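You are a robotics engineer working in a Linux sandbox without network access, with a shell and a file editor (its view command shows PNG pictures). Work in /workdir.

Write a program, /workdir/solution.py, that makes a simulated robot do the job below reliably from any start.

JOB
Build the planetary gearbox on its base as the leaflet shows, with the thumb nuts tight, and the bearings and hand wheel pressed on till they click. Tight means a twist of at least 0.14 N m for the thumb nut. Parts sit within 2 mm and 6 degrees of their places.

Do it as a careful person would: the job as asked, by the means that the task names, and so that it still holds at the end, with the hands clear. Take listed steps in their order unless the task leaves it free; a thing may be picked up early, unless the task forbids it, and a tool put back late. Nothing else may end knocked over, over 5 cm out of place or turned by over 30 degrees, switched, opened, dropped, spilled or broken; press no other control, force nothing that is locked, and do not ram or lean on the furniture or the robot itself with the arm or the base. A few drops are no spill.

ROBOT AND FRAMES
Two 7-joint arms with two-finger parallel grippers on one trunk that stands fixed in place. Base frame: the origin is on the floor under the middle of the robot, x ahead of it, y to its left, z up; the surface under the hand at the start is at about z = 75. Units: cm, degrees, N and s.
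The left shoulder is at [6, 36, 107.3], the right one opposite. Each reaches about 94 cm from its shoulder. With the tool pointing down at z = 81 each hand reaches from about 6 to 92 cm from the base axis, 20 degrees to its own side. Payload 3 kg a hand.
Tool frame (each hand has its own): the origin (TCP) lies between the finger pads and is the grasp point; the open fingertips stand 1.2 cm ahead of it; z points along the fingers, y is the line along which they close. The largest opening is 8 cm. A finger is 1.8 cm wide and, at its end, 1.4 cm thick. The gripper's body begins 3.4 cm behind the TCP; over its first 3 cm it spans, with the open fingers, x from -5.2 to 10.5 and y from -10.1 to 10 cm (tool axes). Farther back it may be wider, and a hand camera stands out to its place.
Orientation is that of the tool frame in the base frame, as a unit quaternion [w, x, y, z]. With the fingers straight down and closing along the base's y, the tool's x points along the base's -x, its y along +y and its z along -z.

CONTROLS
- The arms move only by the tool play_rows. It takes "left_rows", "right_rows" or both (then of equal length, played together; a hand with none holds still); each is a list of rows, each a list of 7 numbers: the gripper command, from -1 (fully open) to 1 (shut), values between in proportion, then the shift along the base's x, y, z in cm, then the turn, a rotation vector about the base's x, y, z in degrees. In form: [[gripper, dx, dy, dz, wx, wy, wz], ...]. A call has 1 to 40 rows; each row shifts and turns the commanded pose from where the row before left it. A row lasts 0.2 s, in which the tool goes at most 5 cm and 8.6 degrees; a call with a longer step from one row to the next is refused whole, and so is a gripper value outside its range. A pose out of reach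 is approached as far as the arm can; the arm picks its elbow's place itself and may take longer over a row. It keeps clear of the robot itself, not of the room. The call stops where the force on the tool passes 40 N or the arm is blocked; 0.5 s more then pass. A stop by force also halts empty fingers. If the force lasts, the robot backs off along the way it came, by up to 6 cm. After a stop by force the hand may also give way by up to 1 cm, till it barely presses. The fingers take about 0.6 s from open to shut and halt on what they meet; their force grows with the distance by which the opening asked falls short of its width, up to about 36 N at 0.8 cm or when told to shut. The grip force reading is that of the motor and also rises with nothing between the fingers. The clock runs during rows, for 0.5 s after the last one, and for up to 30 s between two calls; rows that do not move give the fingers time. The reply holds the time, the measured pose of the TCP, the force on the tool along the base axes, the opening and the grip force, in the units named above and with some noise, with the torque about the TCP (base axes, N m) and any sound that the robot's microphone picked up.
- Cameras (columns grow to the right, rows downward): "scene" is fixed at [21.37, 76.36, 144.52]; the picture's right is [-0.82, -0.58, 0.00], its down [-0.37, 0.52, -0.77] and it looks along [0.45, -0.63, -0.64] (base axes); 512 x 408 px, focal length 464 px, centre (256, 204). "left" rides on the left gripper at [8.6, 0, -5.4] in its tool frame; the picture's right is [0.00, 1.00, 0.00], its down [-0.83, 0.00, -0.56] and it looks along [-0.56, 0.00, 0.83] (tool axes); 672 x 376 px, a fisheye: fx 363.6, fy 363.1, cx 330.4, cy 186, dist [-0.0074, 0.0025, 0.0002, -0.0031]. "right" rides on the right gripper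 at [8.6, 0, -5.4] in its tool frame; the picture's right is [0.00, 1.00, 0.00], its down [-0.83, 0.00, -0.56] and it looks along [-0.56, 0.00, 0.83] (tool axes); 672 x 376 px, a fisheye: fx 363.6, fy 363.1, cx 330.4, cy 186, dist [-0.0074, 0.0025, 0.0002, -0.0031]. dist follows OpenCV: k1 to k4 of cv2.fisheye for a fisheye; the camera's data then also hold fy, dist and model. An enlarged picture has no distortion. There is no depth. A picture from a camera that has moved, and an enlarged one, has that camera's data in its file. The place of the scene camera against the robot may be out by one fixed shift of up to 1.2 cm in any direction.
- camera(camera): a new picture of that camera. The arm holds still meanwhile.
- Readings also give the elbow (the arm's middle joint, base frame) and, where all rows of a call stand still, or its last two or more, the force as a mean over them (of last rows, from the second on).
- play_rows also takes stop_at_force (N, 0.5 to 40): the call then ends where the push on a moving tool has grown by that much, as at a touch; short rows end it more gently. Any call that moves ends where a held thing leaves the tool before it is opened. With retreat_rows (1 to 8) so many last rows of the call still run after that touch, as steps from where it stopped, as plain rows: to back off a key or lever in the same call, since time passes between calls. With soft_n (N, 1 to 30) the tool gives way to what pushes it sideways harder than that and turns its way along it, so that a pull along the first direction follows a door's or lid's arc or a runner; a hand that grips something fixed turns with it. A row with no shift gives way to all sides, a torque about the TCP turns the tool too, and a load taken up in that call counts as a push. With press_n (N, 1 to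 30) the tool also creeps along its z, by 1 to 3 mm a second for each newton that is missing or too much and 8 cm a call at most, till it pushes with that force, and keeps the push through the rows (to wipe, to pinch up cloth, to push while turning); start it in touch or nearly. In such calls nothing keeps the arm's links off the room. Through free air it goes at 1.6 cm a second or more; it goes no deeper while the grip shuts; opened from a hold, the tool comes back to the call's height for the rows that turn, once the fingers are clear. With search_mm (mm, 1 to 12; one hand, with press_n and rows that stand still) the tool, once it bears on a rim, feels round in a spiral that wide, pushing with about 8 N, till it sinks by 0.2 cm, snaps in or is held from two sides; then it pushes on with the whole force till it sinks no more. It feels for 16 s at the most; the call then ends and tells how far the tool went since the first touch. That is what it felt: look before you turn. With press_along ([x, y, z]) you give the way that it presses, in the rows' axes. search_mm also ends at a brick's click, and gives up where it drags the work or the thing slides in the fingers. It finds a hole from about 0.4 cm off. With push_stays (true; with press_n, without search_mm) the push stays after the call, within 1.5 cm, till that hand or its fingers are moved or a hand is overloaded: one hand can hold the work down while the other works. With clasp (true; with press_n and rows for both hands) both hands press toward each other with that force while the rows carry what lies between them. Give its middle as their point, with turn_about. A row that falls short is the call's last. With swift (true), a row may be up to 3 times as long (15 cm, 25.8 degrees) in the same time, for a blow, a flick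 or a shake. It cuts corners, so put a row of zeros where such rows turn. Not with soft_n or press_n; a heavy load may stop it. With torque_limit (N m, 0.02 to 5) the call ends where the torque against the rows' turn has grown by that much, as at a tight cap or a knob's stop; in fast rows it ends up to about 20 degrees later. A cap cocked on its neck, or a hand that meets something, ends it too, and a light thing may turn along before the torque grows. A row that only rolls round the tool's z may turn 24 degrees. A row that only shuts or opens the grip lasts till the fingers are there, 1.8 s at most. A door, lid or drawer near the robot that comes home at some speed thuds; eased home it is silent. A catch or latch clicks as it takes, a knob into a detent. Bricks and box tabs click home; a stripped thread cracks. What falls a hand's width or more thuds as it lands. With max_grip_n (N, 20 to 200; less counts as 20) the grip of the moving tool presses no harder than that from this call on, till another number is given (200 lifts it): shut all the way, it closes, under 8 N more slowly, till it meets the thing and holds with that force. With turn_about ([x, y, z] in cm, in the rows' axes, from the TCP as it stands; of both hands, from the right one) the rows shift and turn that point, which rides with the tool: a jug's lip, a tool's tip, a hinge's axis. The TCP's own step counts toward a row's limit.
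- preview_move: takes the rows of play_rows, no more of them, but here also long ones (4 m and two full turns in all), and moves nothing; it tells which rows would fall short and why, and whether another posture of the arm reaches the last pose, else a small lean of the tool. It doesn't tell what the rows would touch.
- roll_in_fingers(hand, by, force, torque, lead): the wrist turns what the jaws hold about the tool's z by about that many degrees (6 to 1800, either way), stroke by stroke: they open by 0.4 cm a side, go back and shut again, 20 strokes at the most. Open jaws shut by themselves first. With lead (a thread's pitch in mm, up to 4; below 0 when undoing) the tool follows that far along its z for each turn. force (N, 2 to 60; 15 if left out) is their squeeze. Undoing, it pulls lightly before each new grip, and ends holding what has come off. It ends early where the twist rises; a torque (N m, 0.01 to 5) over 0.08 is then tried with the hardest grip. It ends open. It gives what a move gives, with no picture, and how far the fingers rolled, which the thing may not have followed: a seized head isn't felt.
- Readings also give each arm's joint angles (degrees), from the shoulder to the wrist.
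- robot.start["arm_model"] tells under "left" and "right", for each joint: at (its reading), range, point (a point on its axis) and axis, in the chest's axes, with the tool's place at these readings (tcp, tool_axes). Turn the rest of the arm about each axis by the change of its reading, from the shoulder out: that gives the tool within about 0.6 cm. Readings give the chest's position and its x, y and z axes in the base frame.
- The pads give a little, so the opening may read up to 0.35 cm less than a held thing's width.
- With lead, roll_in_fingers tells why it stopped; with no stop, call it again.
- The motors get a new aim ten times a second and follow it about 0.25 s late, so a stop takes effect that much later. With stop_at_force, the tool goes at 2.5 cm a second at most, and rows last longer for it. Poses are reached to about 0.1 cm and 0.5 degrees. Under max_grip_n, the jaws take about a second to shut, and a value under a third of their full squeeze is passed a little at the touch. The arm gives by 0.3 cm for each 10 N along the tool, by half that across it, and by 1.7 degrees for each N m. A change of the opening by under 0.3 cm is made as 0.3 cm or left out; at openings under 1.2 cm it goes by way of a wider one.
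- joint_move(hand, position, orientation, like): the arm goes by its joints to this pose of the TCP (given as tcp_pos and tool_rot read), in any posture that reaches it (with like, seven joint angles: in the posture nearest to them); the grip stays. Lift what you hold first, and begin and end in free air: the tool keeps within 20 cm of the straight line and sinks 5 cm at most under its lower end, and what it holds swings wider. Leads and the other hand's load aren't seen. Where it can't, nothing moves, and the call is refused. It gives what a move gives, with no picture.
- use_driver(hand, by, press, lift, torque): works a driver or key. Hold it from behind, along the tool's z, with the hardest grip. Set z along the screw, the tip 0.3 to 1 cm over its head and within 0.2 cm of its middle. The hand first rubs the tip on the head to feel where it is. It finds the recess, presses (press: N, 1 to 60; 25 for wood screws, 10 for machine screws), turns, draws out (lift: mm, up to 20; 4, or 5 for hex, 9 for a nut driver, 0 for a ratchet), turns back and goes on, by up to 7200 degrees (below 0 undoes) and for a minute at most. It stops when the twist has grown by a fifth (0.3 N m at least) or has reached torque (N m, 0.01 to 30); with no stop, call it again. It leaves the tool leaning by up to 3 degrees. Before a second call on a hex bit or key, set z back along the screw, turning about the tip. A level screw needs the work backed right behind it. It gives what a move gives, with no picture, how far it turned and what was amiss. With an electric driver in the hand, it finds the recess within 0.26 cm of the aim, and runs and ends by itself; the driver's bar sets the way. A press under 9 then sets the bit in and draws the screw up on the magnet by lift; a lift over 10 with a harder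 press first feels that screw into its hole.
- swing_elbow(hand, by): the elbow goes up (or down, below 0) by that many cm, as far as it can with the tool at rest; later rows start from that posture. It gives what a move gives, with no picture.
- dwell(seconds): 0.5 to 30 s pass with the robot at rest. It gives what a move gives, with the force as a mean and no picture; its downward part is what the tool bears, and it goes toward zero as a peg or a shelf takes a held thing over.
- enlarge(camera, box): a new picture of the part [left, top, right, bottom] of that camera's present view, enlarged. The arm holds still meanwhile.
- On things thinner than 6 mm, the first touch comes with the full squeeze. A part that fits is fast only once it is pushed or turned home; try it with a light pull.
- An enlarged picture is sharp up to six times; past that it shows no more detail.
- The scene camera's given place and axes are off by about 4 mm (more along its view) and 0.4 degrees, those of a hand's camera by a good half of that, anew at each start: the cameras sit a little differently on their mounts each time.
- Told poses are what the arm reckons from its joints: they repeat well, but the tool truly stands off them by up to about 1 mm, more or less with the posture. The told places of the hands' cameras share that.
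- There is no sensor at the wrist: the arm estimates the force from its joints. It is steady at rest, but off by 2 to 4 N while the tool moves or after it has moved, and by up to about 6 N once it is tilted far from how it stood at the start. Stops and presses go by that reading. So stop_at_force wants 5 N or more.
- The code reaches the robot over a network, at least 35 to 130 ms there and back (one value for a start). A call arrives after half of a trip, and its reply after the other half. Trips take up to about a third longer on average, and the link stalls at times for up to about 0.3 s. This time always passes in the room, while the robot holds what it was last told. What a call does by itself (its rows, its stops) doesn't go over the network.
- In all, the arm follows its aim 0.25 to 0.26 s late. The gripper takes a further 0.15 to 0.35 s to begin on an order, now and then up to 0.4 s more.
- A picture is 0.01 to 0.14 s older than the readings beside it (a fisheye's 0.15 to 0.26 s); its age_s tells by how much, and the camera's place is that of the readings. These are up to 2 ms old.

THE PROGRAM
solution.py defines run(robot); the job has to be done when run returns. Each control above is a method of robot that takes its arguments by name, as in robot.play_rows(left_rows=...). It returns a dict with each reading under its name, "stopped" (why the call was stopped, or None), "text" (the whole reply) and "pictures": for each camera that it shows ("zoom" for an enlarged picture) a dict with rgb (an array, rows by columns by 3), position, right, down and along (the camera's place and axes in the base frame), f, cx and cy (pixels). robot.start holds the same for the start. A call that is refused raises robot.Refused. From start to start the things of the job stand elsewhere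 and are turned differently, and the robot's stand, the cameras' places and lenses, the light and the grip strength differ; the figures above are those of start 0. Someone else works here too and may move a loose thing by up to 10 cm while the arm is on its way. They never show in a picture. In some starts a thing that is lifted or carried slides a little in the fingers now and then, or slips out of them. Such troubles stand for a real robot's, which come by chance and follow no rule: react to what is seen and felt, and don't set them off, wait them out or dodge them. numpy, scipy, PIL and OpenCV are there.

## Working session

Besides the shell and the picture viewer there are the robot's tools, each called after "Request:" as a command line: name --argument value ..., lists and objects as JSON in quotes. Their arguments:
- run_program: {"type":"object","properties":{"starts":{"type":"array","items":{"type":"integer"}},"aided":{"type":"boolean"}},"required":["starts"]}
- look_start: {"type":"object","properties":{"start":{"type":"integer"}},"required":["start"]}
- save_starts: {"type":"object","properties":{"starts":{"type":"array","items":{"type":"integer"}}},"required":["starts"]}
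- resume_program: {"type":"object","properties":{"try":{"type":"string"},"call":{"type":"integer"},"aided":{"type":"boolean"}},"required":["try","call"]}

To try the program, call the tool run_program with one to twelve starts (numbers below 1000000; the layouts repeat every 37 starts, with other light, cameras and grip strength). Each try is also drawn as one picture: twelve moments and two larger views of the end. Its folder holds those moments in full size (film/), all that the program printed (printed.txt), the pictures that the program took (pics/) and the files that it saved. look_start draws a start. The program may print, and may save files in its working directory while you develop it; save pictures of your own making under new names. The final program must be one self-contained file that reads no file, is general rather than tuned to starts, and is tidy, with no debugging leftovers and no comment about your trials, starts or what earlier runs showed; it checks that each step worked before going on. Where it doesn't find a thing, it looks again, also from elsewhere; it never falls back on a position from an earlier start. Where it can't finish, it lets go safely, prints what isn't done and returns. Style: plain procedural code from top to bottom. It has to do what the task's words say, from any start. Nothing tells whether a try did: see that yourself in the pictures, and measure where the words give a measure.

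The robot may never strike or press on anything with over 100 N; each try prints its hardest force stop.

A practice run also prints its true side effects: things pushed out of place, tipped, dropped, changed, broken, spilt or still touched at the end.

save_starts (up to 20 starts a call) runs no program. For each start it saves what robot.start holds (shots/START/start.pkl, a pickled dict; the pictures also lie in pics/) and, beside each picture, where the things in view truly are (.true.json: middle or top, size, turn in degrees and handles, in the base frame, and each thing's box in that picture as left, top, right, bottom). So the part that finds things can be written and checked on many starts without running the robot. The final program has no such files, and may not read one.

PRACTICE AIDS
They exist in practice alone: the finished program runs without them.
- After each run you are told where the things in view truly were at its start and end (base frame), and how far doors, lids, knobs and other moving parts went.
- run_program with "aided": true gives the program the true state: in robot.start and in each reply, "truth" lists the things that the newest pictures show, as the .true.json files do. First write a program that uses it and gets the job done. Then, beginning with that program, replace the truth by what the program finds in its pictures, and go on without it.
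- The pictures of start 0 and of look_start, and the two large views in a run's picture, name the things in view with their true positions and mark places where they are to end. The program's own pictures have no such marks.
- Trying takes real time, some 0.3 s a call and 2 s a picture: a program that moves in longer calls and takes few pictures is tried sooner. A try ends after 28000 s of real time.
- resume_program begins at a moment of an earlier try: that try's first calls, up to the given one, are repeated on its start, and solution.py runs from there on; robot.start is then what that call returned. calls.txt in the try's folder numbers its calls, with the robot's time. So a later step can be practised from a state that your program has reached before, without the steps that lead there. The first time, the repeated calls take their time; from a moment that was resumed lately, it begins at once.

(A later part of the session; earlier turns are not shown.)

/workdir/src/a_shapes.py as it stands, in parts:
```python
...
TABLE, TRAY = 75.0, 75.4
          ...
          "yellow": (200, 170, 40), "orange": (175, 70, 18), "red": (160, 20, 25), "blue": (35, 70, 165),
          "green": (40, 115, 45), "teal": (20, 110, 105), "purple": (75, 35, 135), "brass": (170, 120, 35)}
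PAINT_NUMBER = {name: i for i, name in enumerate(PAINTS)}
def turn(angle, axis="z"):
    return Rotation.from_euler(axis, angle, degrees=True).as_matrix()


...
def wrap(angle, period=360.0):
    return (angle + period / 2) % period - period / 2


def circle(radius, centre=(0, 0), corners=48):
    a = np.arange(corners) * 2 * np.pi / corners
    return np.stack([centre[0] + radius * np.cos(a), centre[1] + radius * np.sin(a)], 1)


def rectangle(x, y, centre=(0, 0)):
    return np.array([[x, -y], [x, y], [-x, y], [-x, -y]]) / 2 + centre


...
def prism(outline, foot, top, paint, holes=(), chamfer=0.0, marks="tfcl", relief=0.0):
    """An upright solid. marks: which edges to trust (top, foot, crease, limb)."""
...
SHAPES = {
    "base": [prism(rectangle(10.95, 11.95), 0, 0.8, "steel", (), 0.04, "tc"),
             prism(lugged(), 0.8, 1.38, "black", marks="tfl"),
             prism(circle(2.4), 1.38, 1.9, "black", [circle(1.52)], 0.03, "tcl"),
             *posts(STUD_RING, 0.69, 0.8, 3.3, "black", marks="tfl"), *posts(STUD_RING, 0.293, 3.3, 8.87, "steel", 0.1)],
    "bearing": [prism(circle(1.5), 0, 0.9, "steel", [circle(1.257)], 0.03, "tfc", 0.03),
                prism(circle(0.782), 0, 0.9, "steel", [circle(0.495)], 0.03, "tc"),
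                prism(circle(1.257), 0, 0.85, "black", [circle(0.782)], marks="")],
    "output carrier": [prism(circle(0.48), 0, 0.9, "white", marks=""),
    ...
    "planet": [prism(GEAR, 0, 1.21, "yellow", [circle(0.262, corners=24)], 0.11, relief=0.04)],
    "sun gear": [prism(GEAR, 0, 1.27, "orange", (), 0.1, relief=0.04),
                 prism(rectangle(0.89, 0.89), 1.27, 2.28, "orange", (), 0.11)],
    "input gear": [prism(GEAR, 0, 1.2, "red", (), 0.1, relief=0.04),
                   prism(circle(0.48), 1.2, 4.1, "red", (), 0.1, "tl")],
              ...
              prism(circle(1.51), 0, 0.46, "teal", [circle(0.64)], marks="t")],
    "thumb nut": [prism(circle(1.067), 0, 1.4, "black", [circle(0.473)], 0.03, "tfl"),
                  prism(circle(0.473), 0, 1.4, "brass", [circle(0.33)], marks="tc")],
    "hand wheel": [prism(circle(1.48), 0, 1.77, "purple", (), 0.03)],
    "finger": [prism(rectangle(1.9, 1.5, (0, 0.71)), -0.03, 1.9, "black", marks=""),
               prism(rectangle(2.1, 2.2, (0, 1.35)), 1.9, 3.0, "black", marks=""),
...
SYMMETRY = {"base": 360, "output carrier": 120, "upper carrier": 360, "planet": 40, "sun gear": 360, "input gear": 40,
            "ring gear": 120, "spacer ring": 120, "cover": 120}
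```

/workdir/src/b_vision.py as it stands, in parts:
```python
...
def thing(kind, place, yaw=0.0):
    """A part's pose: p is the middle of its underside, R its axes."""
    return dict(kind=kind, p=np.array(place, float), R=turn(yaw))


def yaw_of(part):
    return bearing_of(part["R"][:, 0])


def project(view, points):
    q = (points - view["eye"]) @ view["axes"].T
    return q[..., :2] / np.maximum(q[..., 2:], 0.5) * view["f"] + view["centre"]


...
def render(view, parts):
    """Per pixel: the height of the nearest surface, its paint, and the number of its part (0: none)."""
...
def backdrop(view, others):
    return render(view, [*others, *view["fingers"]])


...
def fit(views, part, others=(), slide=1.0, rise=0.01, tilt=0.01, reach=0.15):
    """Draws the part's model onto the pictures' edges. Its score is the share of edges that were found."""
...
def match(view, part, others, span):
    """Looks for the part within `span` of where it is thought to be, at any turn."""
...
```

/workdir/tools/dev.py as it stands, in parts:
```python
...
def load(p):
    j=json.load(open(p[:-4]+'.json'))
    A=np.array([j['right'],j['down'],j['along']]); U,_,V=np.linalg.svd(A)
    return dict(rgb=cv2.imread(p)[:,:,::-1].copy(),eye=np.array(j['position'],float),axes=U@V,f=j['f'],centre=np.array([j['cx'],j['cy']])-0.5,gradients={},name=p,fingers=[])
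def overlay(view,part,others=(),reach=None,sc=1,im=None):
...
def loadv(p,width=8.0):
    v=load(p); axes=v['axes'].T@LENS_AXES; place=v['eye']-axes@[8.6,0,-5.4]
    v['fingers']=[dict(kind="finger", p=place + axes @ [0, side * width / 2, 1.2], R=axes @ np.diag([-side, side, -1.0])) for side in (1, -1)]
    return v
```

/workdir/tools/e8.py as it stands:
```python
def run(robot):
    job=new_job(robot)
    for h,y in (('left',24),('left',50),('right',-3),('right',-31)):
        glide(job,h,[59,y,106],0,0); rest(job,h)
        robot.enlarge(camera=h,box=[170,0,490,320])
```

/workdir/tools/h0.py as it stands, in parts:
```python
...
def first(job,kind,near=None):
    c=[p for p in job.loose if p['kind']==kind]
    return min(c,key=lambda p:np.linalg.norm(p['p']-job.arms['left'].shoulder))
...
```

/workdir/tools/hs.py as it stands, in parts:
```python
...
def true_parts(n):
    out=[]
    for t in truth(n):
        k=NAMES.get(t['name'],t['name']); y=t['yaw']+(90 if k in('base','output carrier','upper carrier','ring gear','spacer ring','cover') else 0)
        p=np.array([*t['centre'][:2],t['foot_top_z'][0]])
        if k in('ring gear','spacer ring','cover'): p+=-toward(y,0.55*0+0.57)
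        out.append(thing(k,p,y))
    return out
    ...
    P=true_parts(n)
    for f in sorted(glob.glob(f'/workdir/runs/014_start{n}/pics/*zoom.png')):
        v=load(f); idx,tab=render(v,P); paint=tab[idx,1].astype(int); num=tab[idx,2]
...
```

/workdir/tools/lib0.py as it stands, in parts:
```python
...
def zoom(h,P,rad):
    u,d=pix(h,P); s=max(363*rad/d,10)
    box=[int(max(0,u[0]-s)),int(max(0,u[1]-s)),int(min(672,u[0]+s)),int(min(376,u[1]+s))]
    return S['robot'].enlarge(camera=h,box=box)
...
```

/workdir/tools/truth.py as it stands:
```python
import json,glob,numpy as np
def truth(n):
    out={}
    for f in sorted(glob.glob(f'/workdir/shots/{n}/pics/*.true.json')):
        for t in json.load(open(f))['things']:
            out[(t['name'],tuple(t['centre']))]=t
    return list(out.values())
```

```bash
cd /workdir && python3 - <<'E'
s=open('src/a_shapes.py').read()
s=s.replace('''"brass": (170, 120, 35)}''','''"brass": (170, 120, 35),
          "rubber": (25, 25, 24)}''')
s=s.replace('''0, 0.85, "black", [circle(0.782)]''','''0, 0.85, "rubber", [circle(0.782)]''')
s=s.replace('''    "finger": [''','''    "tray": [prism(rectangle(20.4, 33.5), 0, 1.0, "steel", [rectangle(19.6, 32.7)], marks="t")],
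    "stand": [prism(circle(0.7), 0, 0.9, "steel")],
    "finger": [''')
s=s.replace('''"cover": 120}''','''"cover": 120, "tray": 180}''')
open('src/a_shapes.py','w').write(s)
E
cat > src/c_detect.py <<'E'


CELL = 0.25
GRID = np.dstack(np.meshgrid(np.arange(44, 108, CELL), np.arange(-72, 76, CELL), indexing="ij"))
# Per paint: its hue, how far the hue may be off, and the least saturation.
HUES = {"yellow": (47, 14, 0.58), "orange": (17, 8, 0.65), "red": (0, 9, 0.65), "blue": (225, 20, 0.45),
        "green": (123, 25, 0.42), "teal": (175, 20, 0.5), "purple": (266, 20, 0.45), "brass": (35, 15, 0.45)}
# Per part: how many there are, and the patch it makes: paint, inner and outer radius, height.
KIT = {"base": (1, "black", 0, 3.0, 1.6), "bearing": (2, "rubber", 0.75, 1.3, 0.85),
       "output carrier": (1, "white", 0, 2.25, 1.5), "upper carrier": (1, "green", 0, 2.25, 0.6),
       "planet": (6, "yellow", 0, 0.9, 0.8), "sun gear": (1, "orange", 0, 0.9, 1.0), "input gear": (1, "red", 0, 0.9, 0.9),
       "ring gear": (2, "blue", 2.2, 3.1, 0.7), "spacer ring": (1, "white", 2.5, 3.1, 0.7), "cover": (1, "teal", 0, 3.0, 0.6),
       "thumb nut": (3, "black", 0, 1.1, 0.8), "hand wheel": (1, "purple", 0, 1.5, 1.0)}


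def disc(radius):
    reach = int(np.ceil(radius))
    return (np.hypot(*np.mgrid[-reach:reach + 1, -reach:reach + 1]) <= radius).astype(np.uint8)


def grown(mask, radius):
    return cv2.distanceTransform((~mask).astype(np.uint8), cv2.DIST_L2, 5) <= radius


def table_scale(view):
    """Pixels to a cm on the table, in the middle of the picture."""
    return view["f"] * -view["axes"][2, 2] / (view["eye"][2] - TABLE)


def layers(view):
    """Where the picture shows each paint, edges, and bare table or tray; "open" is where no finger is in the way."""
    if "layers" not in view:
        smooth = cv2.GaussianBlur(view["rgb"], (0, 0), 1)
        hue, saturation, value = cv2.cvtColor(smooth.astype(np.float32) / 255, cv2.COLOR_RGB2HSV).transpose(2, 0, 1)
        usual = cv2.medianBlur(smooth.max(2), 151) / 255
        level = np.log(cv2.GaussianBlur(value, (0, 0), 1) + 0.06)
        steepness = np.hypot(cv2.Sobel(level, -1, 1, 0), cv2.Sobel(level, -1, 0, 1)) / 8 * table_scale(view)
        found = {paint: (np.abs(wrap(hue - middle)) < off) & (saturation > least) & (value > 0.25 * usual)
                 for paint, (middle, off, least) in HUES.items()}
        found["black"] = (value < 0.45 * usual) & (value * saturation < 0.15 * usual)
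        found["rubber"] = (value < 0.75 * cv2.morphologyEx(value, cv2.MORPH_CLOSE, disc(0.4 * table_scale(view)))) & (
            value < 0.8 * usual) & (value * saturation < 0.2 * usual)
        found["white"] = (value > 1.13 * usual) & (saturation < 0.2)
        found["clutter"] = (value < 0.45 * usual) | (saturation > 0.55)
        found["bare"] = (steepness < 0.6) & ~found["clutter"]
        found["edge"] = np.minimum(steepness, 1.0)
        found["open"] = ~grown(backdrop(view, view["carried"])[0] > 0, 22)
        view["layers"] = {name: layer * found["open"] for name, layer in found.items()}
    return view["layers"]


def on_grid(view, picture, height):
    """The picture as it falls on the grid's cells at the given height."""
    pixels = project(view, np.dstack([GRID, np.full(GRID.shape[:2], height)])).astype(np.float32)
    return cv2.remap(picture.astype(np.float32), pixels, None, cv2.INTER_LINEAR)


def mosaic(views, pictures, height):
    """One picture for each view, put together on the grid, each cell from the nearest camera that sees it."""
    distances = [np.linalg.norm(GRID - view["eye"][:2], axis=2) + 1e3 * (on_grid(view, layers(view)["open"], height) < 0.99)
                 for view in views]
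    return np.choose(np.argmin(distances, 0), [on_grid(view, picture, height) for view, picture in zip(views, pictures)])


def peaks(response, least, apart):
    """The grid cells at which the response has its peaks, the highest first."""
    cells = np.argwhere((response > least) & (response >= cv2.dilate(response, disc(3))))
    chosen = []
    for cell in cells[np.argsort(-response[tuple(cells.T)])]:
        if all(np.linalg.norm(cell - other) * CELL > apart for other in chosen):
            chosen.append(cell)
    return [tuple(cell) for cell in chosen]


def find_front_edge(views):
    """The x at which the table begins."""
    bare = mosaic(views, [layers(view)["bare"] for view in views], TABLE)
    seen = mosaic(views, [layers(view)["open"] for view in views], TABLE)
    return float(GRID[np.argmax(bare.sum(1) / (seen.sum(1) + 1) > 0.6), 0, 0])


def find_trays(views):
    edges = mosaic(views, [layers(view)["edge"] for view in views], TABLE + 0.8)
    offsets = np.dstack(np.mgrid[-88:89, -88:89]) * CELL
    angles = np.arange(-90, 90, 1.5)
    responses = []
    for angle in angles:
        outside = (np.abs(offsets @ turn(angle)[:2, :2]) - [10.0, 16.55]).max(2)
        rim, beside = np.abs(outside) < 0.3, np.abs(np.abs(outside) - 1.6) < 0.3
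        responses.append(cv2.filter2D(edges, -1, rim / rim.sum() - beside / beside.sum(), borderType=cv2.BORDER_CONSTANT))
    best = np.argmax(responses, 0)
    return [fit(views, thing("tray", [*GRID[cell], TABLE], angles[best[cell]]), reach=0.4)
            for cell in peaks(np.max(responses, 0), 0.4, 19)]


def floor_at(trays, place):
    return TRAY if any((np.abs((place[:2] - tray["p"][:2]) @ tray["R"][:2, :2]) < [10.0, 16.55]).all() for tray in trays) else TABLE


def patches(view, kind, front):
    """Places on the table where the picture has a patch of the part's paint and size."""
    count, paint, inner, outer, height = KIT[kind]
    radius = np.hypot(*np.mgrid[-24:25, -24:25]) * CELL
    body = (radius >= inner) & (radius <= outer)
    around = ((radius > 1.3 * outer + 0.5) & (radius < 1.3 * outer + 1.5)) | (radius < inner - 1)
    response = cv2.filter2D(on_grid(view, layers(view)[paint], TRAY + height), -1, body / body.sum() - around / around.sum())
    cells = peaks(response * (GRID[..., 0] > front), 0.25, 1.5 * outer)
    return [GRID[cell] for cell in cells[:count + (2 if outer > 2 else 8)]]


def paint_agreement(view, part, others):
    """Near 1 where the part's paint fills its shape in the picture, and ends at its outline."""
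    masks, paint = layers(view), KIT[part["kind"]][1]
    index, table = render(view, [part, *others])
    shape = (table[:, 2] == 1)[index]
    scale = view["f"] / np.linalg.norm(part["p"] - view["eye"])
    around = grown(shape, 0.6 * scale) & ~grown(shape, 0.25 * scale)
    painted = shape & (table[:, 1] == PAINT_NUMBER[paint])[index]
    agreement = masks[paint][painted].sum() / (painted.sum() + 1) - masks[paint][around].sum() / (around.sum() + 1)
    if part["kind"] == "thumb nut":
        core = grown(shape & (table[:, 1] == PAINT_NUMBER["brass"])[index], 2)
        agreement *= min(1, 0.3 + 5 * masks["brass"][core].sum() / (core.sum() + 1))
    return float(agreement)


def find_parts(views, wanted, trays, front, known=()):
    """Finds in wide pictures up to wanted[kind] parts of each kind, apart from the known ones."""
    sightings = []
    for view in views:
        for kind in wanted:
            for place in patches(view, kind, front):
                if all(np.linalg.norm(place - other["p"][:2]) > KIT[other["kind"]][3] for other in known):
                    part = match(view, thing(kind, [*place, floor_at(trays, place)]), trays, 0.5 + KIT[kind][3] / 6)
                    sightings.append(part | dict(score=part["score"] * paint_agreement(view, part, trays)))
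    parts = []
    for part in sorted(sightings, key=lambda p: -p["score"]):
        apart = all(np.linalg.norm((part["p"] - other["p"])[:2]) > KIT[part["kind"]][3] + KIT[other["kind"]][3] - 0.6 for other in parts)
        if part["score"] > 0.05 and apart and sum(other["kind"] == part["kind"] for other in parts) < wanted[part["kind"]]:
            parts.append(part)
    return parts, sightings


def map_table(views, things, front):
    """Which cells are bare once the given things are away, and points on top of all else that lies about."""
    shapes = [render(view, things)[0] > 0 for view in views]
    explained = [grown(shape, 0.7 * table_scale(view)) for view, shape in zip(views, shapes)]
    on_table = GRID[..., 0] > front
    bare = mosaic(views, [layers(view)["bare"] | mask for view, mask in zip(views, explained)], TRAY) > 0.5
    clutter = mosaic(views, [layers(view)["clutter"] & ~mask for view, mask in zip(views, explained)], TRAY) > 0.5
    clutter = cv2.morphologyEx((clutter & on_table).astype(np.uint8), cv2.MORPH_CLOSE, disc(2))
    depth = cv2.distanceTransform(clutter, cv2.DIST_L2, 5) * CELL
    return bare & on_table, np.dstack([GRID, TABLE + np.clip(3 * depth - 1, 0.7, 4.5)])[depth > 0]
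E
sed -i 's/name=p,fingers=\[\])/name=p,fingers=[],carried=[])/' tools/dev.py
cat > tools/td.py <<'E'
__name__='x'
exec(open('/workdir/tools/hs.py').read())
import time,pickle
for n in map(int,sys.argv[1:]):
    P=true_parts(n); t=time.time()
    V=[loadv(f) for f in sorted(glob.glob(f'/workdir/runs/014_start{n}/pics/*zoom.png'))]
    front=find_front_edge(V); trays=find_trays(V); t1=time.time()
    parts,S=find_parts(V,{k:v[0] for k,v in KIT.items()},trays,front); t2=time.time()
    bare,cl=map_table(V,parts+trays,front)
    print(n,'front',front,'trays',[(t['p'].round(1).tolist()[:2],round(yaw_of(t),1),round(t['score'],2)) for t in trays],'t %.1f %.1f'%(t1-t,t2-t1),len(parts))
    lo={}
    for p in parts: lo[p['kind']]=min(lo.get(p['kind'],1),p['score'])
    print('   lowest',{k[:3]:round(v,2) for k,v in lo.items()})
    false=[s for s in S if not any(s['kind']==p['kind'] and np.linalg.norm((s['p']-p['p'])[:2])<1.5 for p in parts)]
    print('   false',[(s['kind'][:3],s['p'][:2].round().tolist(),round(s['score'],2)) for s in sorted(false,key=lambda s:-s['score'])[:4]])
    for q in P:
        d=min(((p['p']-q['p']) for p in parts if p['kind']==q['kind']),key=np.linalg.norm,default=np.ones(3)*9)
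        if np.linalg.norm(d[:2])>0.7 or abs(d[2])>0.2: print('   OFF',q['kind'],q['p'].round(1),d.round(2))
    im=np.dstack([mosaic(V,[v['rgb'][:,:,c] for v in V],TRAY) for c in (2,1,0)]).astype(np.uint8)
    im[~bare]=im[~bare]*0.5+np.array([60,0,60])
    for x,y,z in cl: im[int(round((x-44)/CELL)),int(round((y+72)/CELL))]=(0,int(255*(z-75)/4.5),255)
    im=cv2.resize(im,None,fx=2,fy=2)
    for p in parts+trays:
        for solid in SHAPES[p['kind']][:1]:
            for loop in solid['loops']:
                q=loop@p['R'][:2,:2].T+p['p'][:2]; cv2.polylines(im,[((q[:,::-1]-[-72,44])/CELL*2).round().astype(np.int32)],True,(0,255,0))
        if p['kind']!='tray': cv2.putText(im,p['kind'][:3],tuple(((p['p'][1::-1]-[-72,44])/CELL*2).astype(int)+[-12,-14]),0,0.4,(255,255,255),1)
    cv2.imwrite(f'/workdir/tmp/det{n}.png',im[60:480,100:1100])
    pickle.dump((front,trays,parts,bare,cl),open(f'/workdir/tmp/det{n}.pkl','wb'))
E
(python3 tools/td.py 6 9 0 > tmp/o1 2>&1 & python3 tools/td.py 14 16 4 > tmp/o2 2>&1; wait); cat tmp/o1 tmp/o2
```

```text
6 front 66.75 trays [([81.9, 30.5], -0.9, 0.58), ([82.1, -21.0], 0.2, 0.65)] t 4.9 67.4 21
   lowest {'cov': 0.96, 'han': 0.94, 'rin': 0.65, 'upp': 0.84, 'pla': 0.67, 'thu': 0.38, 'bea': 0.68, 'out': 0.77, 'bas': 0.75, 'inp': 0.66, 'sun': 0.55, 'spa': 0.45}
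   false [('bea', [103.0, -47.0], 0.17), ('bea', [77.0, 39.0], 0.17), ('bea', [77.0, 39.0], 0.17), ('spa', [107.0, -47.0], 0.17)]
   OFF planet [ 79.6 -24.3  75.4] [0.6 0.4 0. ]
9 front 53.0 trays [([67.3, 26.6], -6.0, 0.4), ([66.9, -25.7], 1.1, 0.47)] t 4.7 89.6 21
   lowest {'bea': 0.78, 'cov': 0.91, 'rin': 0.83, 'thu': 0.56, 'han': 0.85, 'pla': 0.79, 'upp': 0.8, 'out': 0.75, 'bas': 0.71, 'sun': 0.7, 'inp': 0.69, 'spa': 0.49}
   false [('bea', [79.0, -27.0], 0.26), ('bea', [97.0, 62.0], 0.24), ('inp', [103.0, 49.0], 0.24), ('inp', [106.0, 49.0], 0.23)]
0 front 57.75 trays [([71.6, 42.7], -4.8, 0.39), ([71.7, -11.6], -0.0, 0.79)] t 5.4 107.4 21
   lowest {'cov': 0.93, 'rin': 0.76, 'han': 0.91, 'bea': 0.78, 'pla': 0.7, 'upp': 0.81, 'out': 0.78, 'thu': 0.55, 'bas': 0.68, 'inp': 0.67, 'sun': 0.61, 'spa': 0.5}
   false [('pla', [82.0, -55.0], 0.23), ('bea', [68.0, 57.0], 0.19), ('bea', [67.0, 53.0], 0.19), ('bea', [72.0, -31.0], 0.16)]
14 front 57.75 trays [([72.0, 41.2], 3.3, 0.59), ([71.9, -11.6], 0.8, 0.49)] t 5.0 76.3 21
   lowest {'bea': 0.75, 'cov': 0.91, 'rin': 0.76, 'pla': 0.77, 'han': 0.83, 'thu': 0.65, 'bas': 0.78, 'out': 0.77, 'upp': 0.77, 'inp': 0.71, 'sun': 0.65, 'spa': 0.49}
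   false [('spa', [110.0, 15.0], 0.45), ('pla', [82.0, -55.0], 0.27), ('bea', [66.0, 55.0], 0.21), ('bea', [66.0, 50.0], 0.21)]
16 front 67.0 trays [([79.5, 38.5], 0.9, 0.4), ([81.9, -16.4], -0.1, 0.53)] t 5.0 82.3 21
   lowest {'cov': 0.91, 'han': 0.86, 'bea': 0.77, 'upp': 0.8, 'rin': 0.63, 'pla': 0.6, 'out': 0.66, 'bas': 0.66, 'thu': 0.26, 'sun': 0.53, 'inp': 0.45, 'spa': 0.36}
   false [('bea', [74.0, 48.0], 0.18), ('bea', [73.0, 52.0], 0.18), ('bea', [104.0, 26.0], 0.15), ('bea', [78.0, -30.0], 0.14)]
4 front 62.25 trays [([76.9, 25.2], -6.6, 0.4), ([77.2, -26.3], -1.0, 0.54)] t 5.3 100.9 21
   lowest {'cov': 0.93, 'bea': 0.81, 'han': 0.87, 'rin': 0.79, 'pla': 0.62, 'upp': 0.8, 'bas': 0.75, 'out': 0.74, 'thu': 0.62, 'sun': 0.69, 'inp': 0.53, 'spa': 0.44}
   false [('bea', [73.0, 35.0], 0.23), ('bea', [73.0, 39.0], 0.22), ('pla', [103.0, 40.0], 0.22), ('bea', [83.0, -47.0], 0.22)]
```

```bash
cd /workdir && python3 - <<'E'
s=open('src/c_detect.py').read()
a=s.index('def find_trays'); b=s.index('def floor_at')
s=s[:a]+'''def find_trays(views):
    """The trays, which are bluer than the table round them."""
    warmth = mosaic(views, [layers(view)["warmth"] for view in views], TABLE + 0.7)
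    offsets = np.dstack(np.mgrid[-88:89, -88:89]) * CELL
    best, angles = np.zeros_like(warmth), np.zeros_like(warmth)
    for angle in range(-90, 90):
        outside = (np.abs(offsets @ turn(angle)[:2, :2]) - [10.5, 17.0]).max(2)
        kernel = outside * np.exp(-(outside / 0.7) ** 2)
        kernel = np.where(kernel > 0, kernel / kernel[kernel > 0].sum(), kernel / -kernel[kernel < 0].sum())
        response = cv2.filter2D(warmth, -1, kernel, borderType=cv2.BORDER_CONSTANT)
        angles[response > best] = angle
        best = np.maximum(best, response)
    return [thing("tray", [*GRID[cell], TABLE], angles[cell]) | dict(score=best[cell]) for cell in peaks(best, 0.25, 19)]


'''+s[b:]
s=s.replace('''        found["edge"] = np.minimum(steepness, 1.0)
''','''        warmth = (smooth @ [1.0, 1.0, -2.0]) / (smooth.sum(2) + 10.0) * ~found["clutter"]
        nearby = [cv2.GaussianBlur(layer.astype(np.float32), (0, 0), 25) for layer in (warmth, ~found["clutter"])]
        found["warmth"] = np.clip((warmth - nearby[0] / (nearby[1] + 0.01)) / 0.03, -1, 1) * ~found["clutter"]
''')
s=s.replace("cells = peaks(response * (GRID[..., 0] > front), 0.25, 1.5 * outer)","cells = peaks(response * (GRID[..., 0] > front) * (GRID[..., 0] < 100), 0.25, 1.5 * outer)")
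open('src/c_detect.py','w').write(s)
E
cat > tools/tt.py <<'E'
exec(open('/workdir/tools/dev.py').read())
for n in (0,4,6,9,10,13,14,15,16,17,18,19):
    V=[loadv(f) for f in sorted(glob.glob(f'/workdir/runs/014_start{n}/pics/*zoom.png'))]
    trays=find_trays(V)
    print(n,[(t['p'].round(2).tolist()[:2],round(yaw_of(t),1),round(float(t['score']),2)) for t in trays])
E
python3 tools/tt.py > tmp/o1 2>&1 &
cat > tools/tq.py <<'E'
exec(open('/workdir/tools/dev.py').read())
import cProfile,pstats,pickle
V=[loadv(f) for f in sorted(glob.glob(f'/workdir/runs/014_start9/pics/*zoom.png'))]
front,trays,*_=pickle.load(open('/workdir/tmp/det9.pkl','rb'))
cProfile.run("find_parts(V[:2],{k:v[0] for k,v in KIT.items()},trays,front)",'/tmp/prof')
pstats.Stats('/tmp/prof').sort_stats('tottime').print_stats(14)
E
python3 tools/tq.py | tail -22; wait; cat tmp/o1
```

```text
         7338219 function calls (7334989 primitive calls) in 55.406 seconds

   Ordered by: internal time
   List reduced from 226 to 14 due to restriction <14>

   ncalls  tottime  percall  cumtime  percall filename:lineno(function)
     2296   13.680    0.006   13.680    0.006 {remap}
    47568    5.971    0.000    5.971    0.000 {method 'reduce' of 'numpy.ufunc' objects}
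    13452    5.044    0.000    5.044    0.000 <string>:16(project)
     1136    4.671    0.004   24.698    0.022 <string>:111(edge_strength)
     1136    2.324    0.002    9.535    0.008 <string>:51(outline_points)
   159934    1.818    0.000    1.818    0.000 {fillPoly}
       88    1.619    0.018   38.294    0.435 <string>:179(search)
     1394    1.497    0.001    9.057    0.006 <string>:32(render)
     1136    1.412    0.001   18.963    0.017 <string>:86(visible_edges)
      184    0.780    0.004    0.780    0.004 {distanceTransform}


0 [([71.75, -11.5], 0.0, 1.35), ([71.75, 43.0], -6.0, 1.21), ([96.0, 5.0], 0.0, 0.45), ([69.75, 12.75], 72.0, 0.4), ([71.0, -31.75], -4.0, 0.36), ([89.25, -23.0], -2.0, 0.33), ([89.75, 23.0], -20.0, 0.31), ([75.5, 65.0], -12.0, 0.29)]
4 [([77.25, -26.5], 0.0, 1.64), ([77.25, 25.0], -5.0, 1.14), ([76.75, -5.5], 2.0, 0.53), ([73.0, 49.75], 0.0, 0.36), ([102.0, -37.75], 0.0, 0.27), ([95.25, 43.25], -82.0, 0.26)]
6 [([82.25, -21.25], 0.0, 1.63), ([82.25, 30.0], -1.0, 1.31), ([82.0, -1.0], 0.0, 0.51), ([56.25, -13.75], 0.0, 0.45), ([84.5, 52.75], -9.0, 0.37), ([56.0, 8.75], 1.0, 0.31), ([56.0, -33.75], -1.0, 0.28), ([55.5, 51.75], 0.0, 0.27), ([106.25, 52.25], 7.0, 0.26)]
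9 [([67.25, -26.0], 0.0, 1.29), ([67.75, 26.25], -6.0, 1.0), ([62.5, -1.75], 80.0, 0.48), ([80.75, 11.0], -7.0, 0.43), ([87.5, 42.75], -90.0, 0.42), ([96.75, 75.25], 0.0, 0.32), ([105.25, 19.0], -90.0, 0.31), ([92.25, -9.0], -2.0, 0.29)]
10 [([82.0, -16.5], 0.0, 1.61), ([83.0, 36.75], -4.0, 1.27), ([82.0, -37.25], 0.0, 0.52), ([82.0, 5.75], 0.0, 0.48), ([78.0, 58.75], -1.0, 0.41), ([56.0, -12.0], 0.0, 0.37), ([55.75, 14.5], 0.0, 0.29), ([55.75, -31.5], -1.0, 0.28), ([60.75, 37.5], -4.0, 0.25)]
13 [([76.75, -16.5], 0.0, 1.49), ([74.25, 36.75], 0.0, 0.85), ([76.5, -37.0], -2.0, 0.44), ([75.25, 6.5], 7.0, 0.42), ([72.5, 59.5], 0.0, 0.35), ([94.5, -28.5], 0.0, 0.32), ([96.0, 44.0], 0.0, 0.3), ([51.0, 4.0], 1.0, 0.26)]
14 [([72.5, 41.75], 3.0, 1.22), ([72.0, -11.5], 0.0, 1.22), ([96.0, 5.25], 1.0, 0.44), ([71.0, 10.0], 4.0, 0.4), ([95.75, 27.25], 1.0, 0.36), ([71.5, -31.75], -2.0, 0.34), ([89.5, -23.0], -1.0, 0.33), ([71.25, 63.25], 3.0, 0.27)]
15 [([72.5, -6.0], 1.0, 1.55), ([71.0, 46.25], 0.0, 1.07), ([72.25, 14.5], 0.0, 0.63), ([73.5, -27.5], 3.0, 0.46), ([95.25, 10.25], -1.0, 0.39), ([97.0, -18.0], 0.0, 0.38), ([95.5, 32.5], 0.0, 0.35), ([48.75, 47.25], 0.0, 0.26)]
16 [([82.0, -16.25], 0.0, 1.6), ([79.75, 39.5], 1.0, 0.96), ([82.0, -37.0], 0.0, 0.48), ([82.0, 3.75], 0.0, 0.47), ([57.75, 37.0], 1.0, 0.42), ([56.0, -11.75], 0.0, 0.39), ([77.5, 61.25], 0.0, 0.38), ([55.5, 14.25], 2.0, 0.27), ([55.75, -31.5], -1.0, 0.27)]
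17 [([67.0, -21.5], 0.0, 1.37), ([67.5, 33.0], 0.0, 1.05), ([67.0, 1.5], 0.0, 0.44), ([87.0, 47.75], -90.0, 0.38), ([92.5, 24.5], 86.0, 0.36), ([95.75, 73.25], -84.0, 0.31), ([67.5, 54.0], 0.0, 0.3), ([84.75, -33.0], -3.0, 0.29)]
18 [([76.75, -16.5], 0.0, 1.56), ([76.5, 37.0], -8.0, 1.25), ([75.75, 7.0], 4.0, 0.56), ([76.25, -37.25], -2.0, 0.43), ([94.5, -28.5], 0.0, 0.34), ([80.0, 58.25], -10.0, 0.33)]
19 [([77.0, -11.75], 0.0, 1.45), ([77.25, 40.0], 0.0, 1.34), ([77.0, 8.5], 0.0, 0.51), ([76.5, -32.25], -2.0, 0.4), ([94.75, -23.5], 0.0, 0.35), ([77.5, 61.75], 0.0, 0.29)]
```

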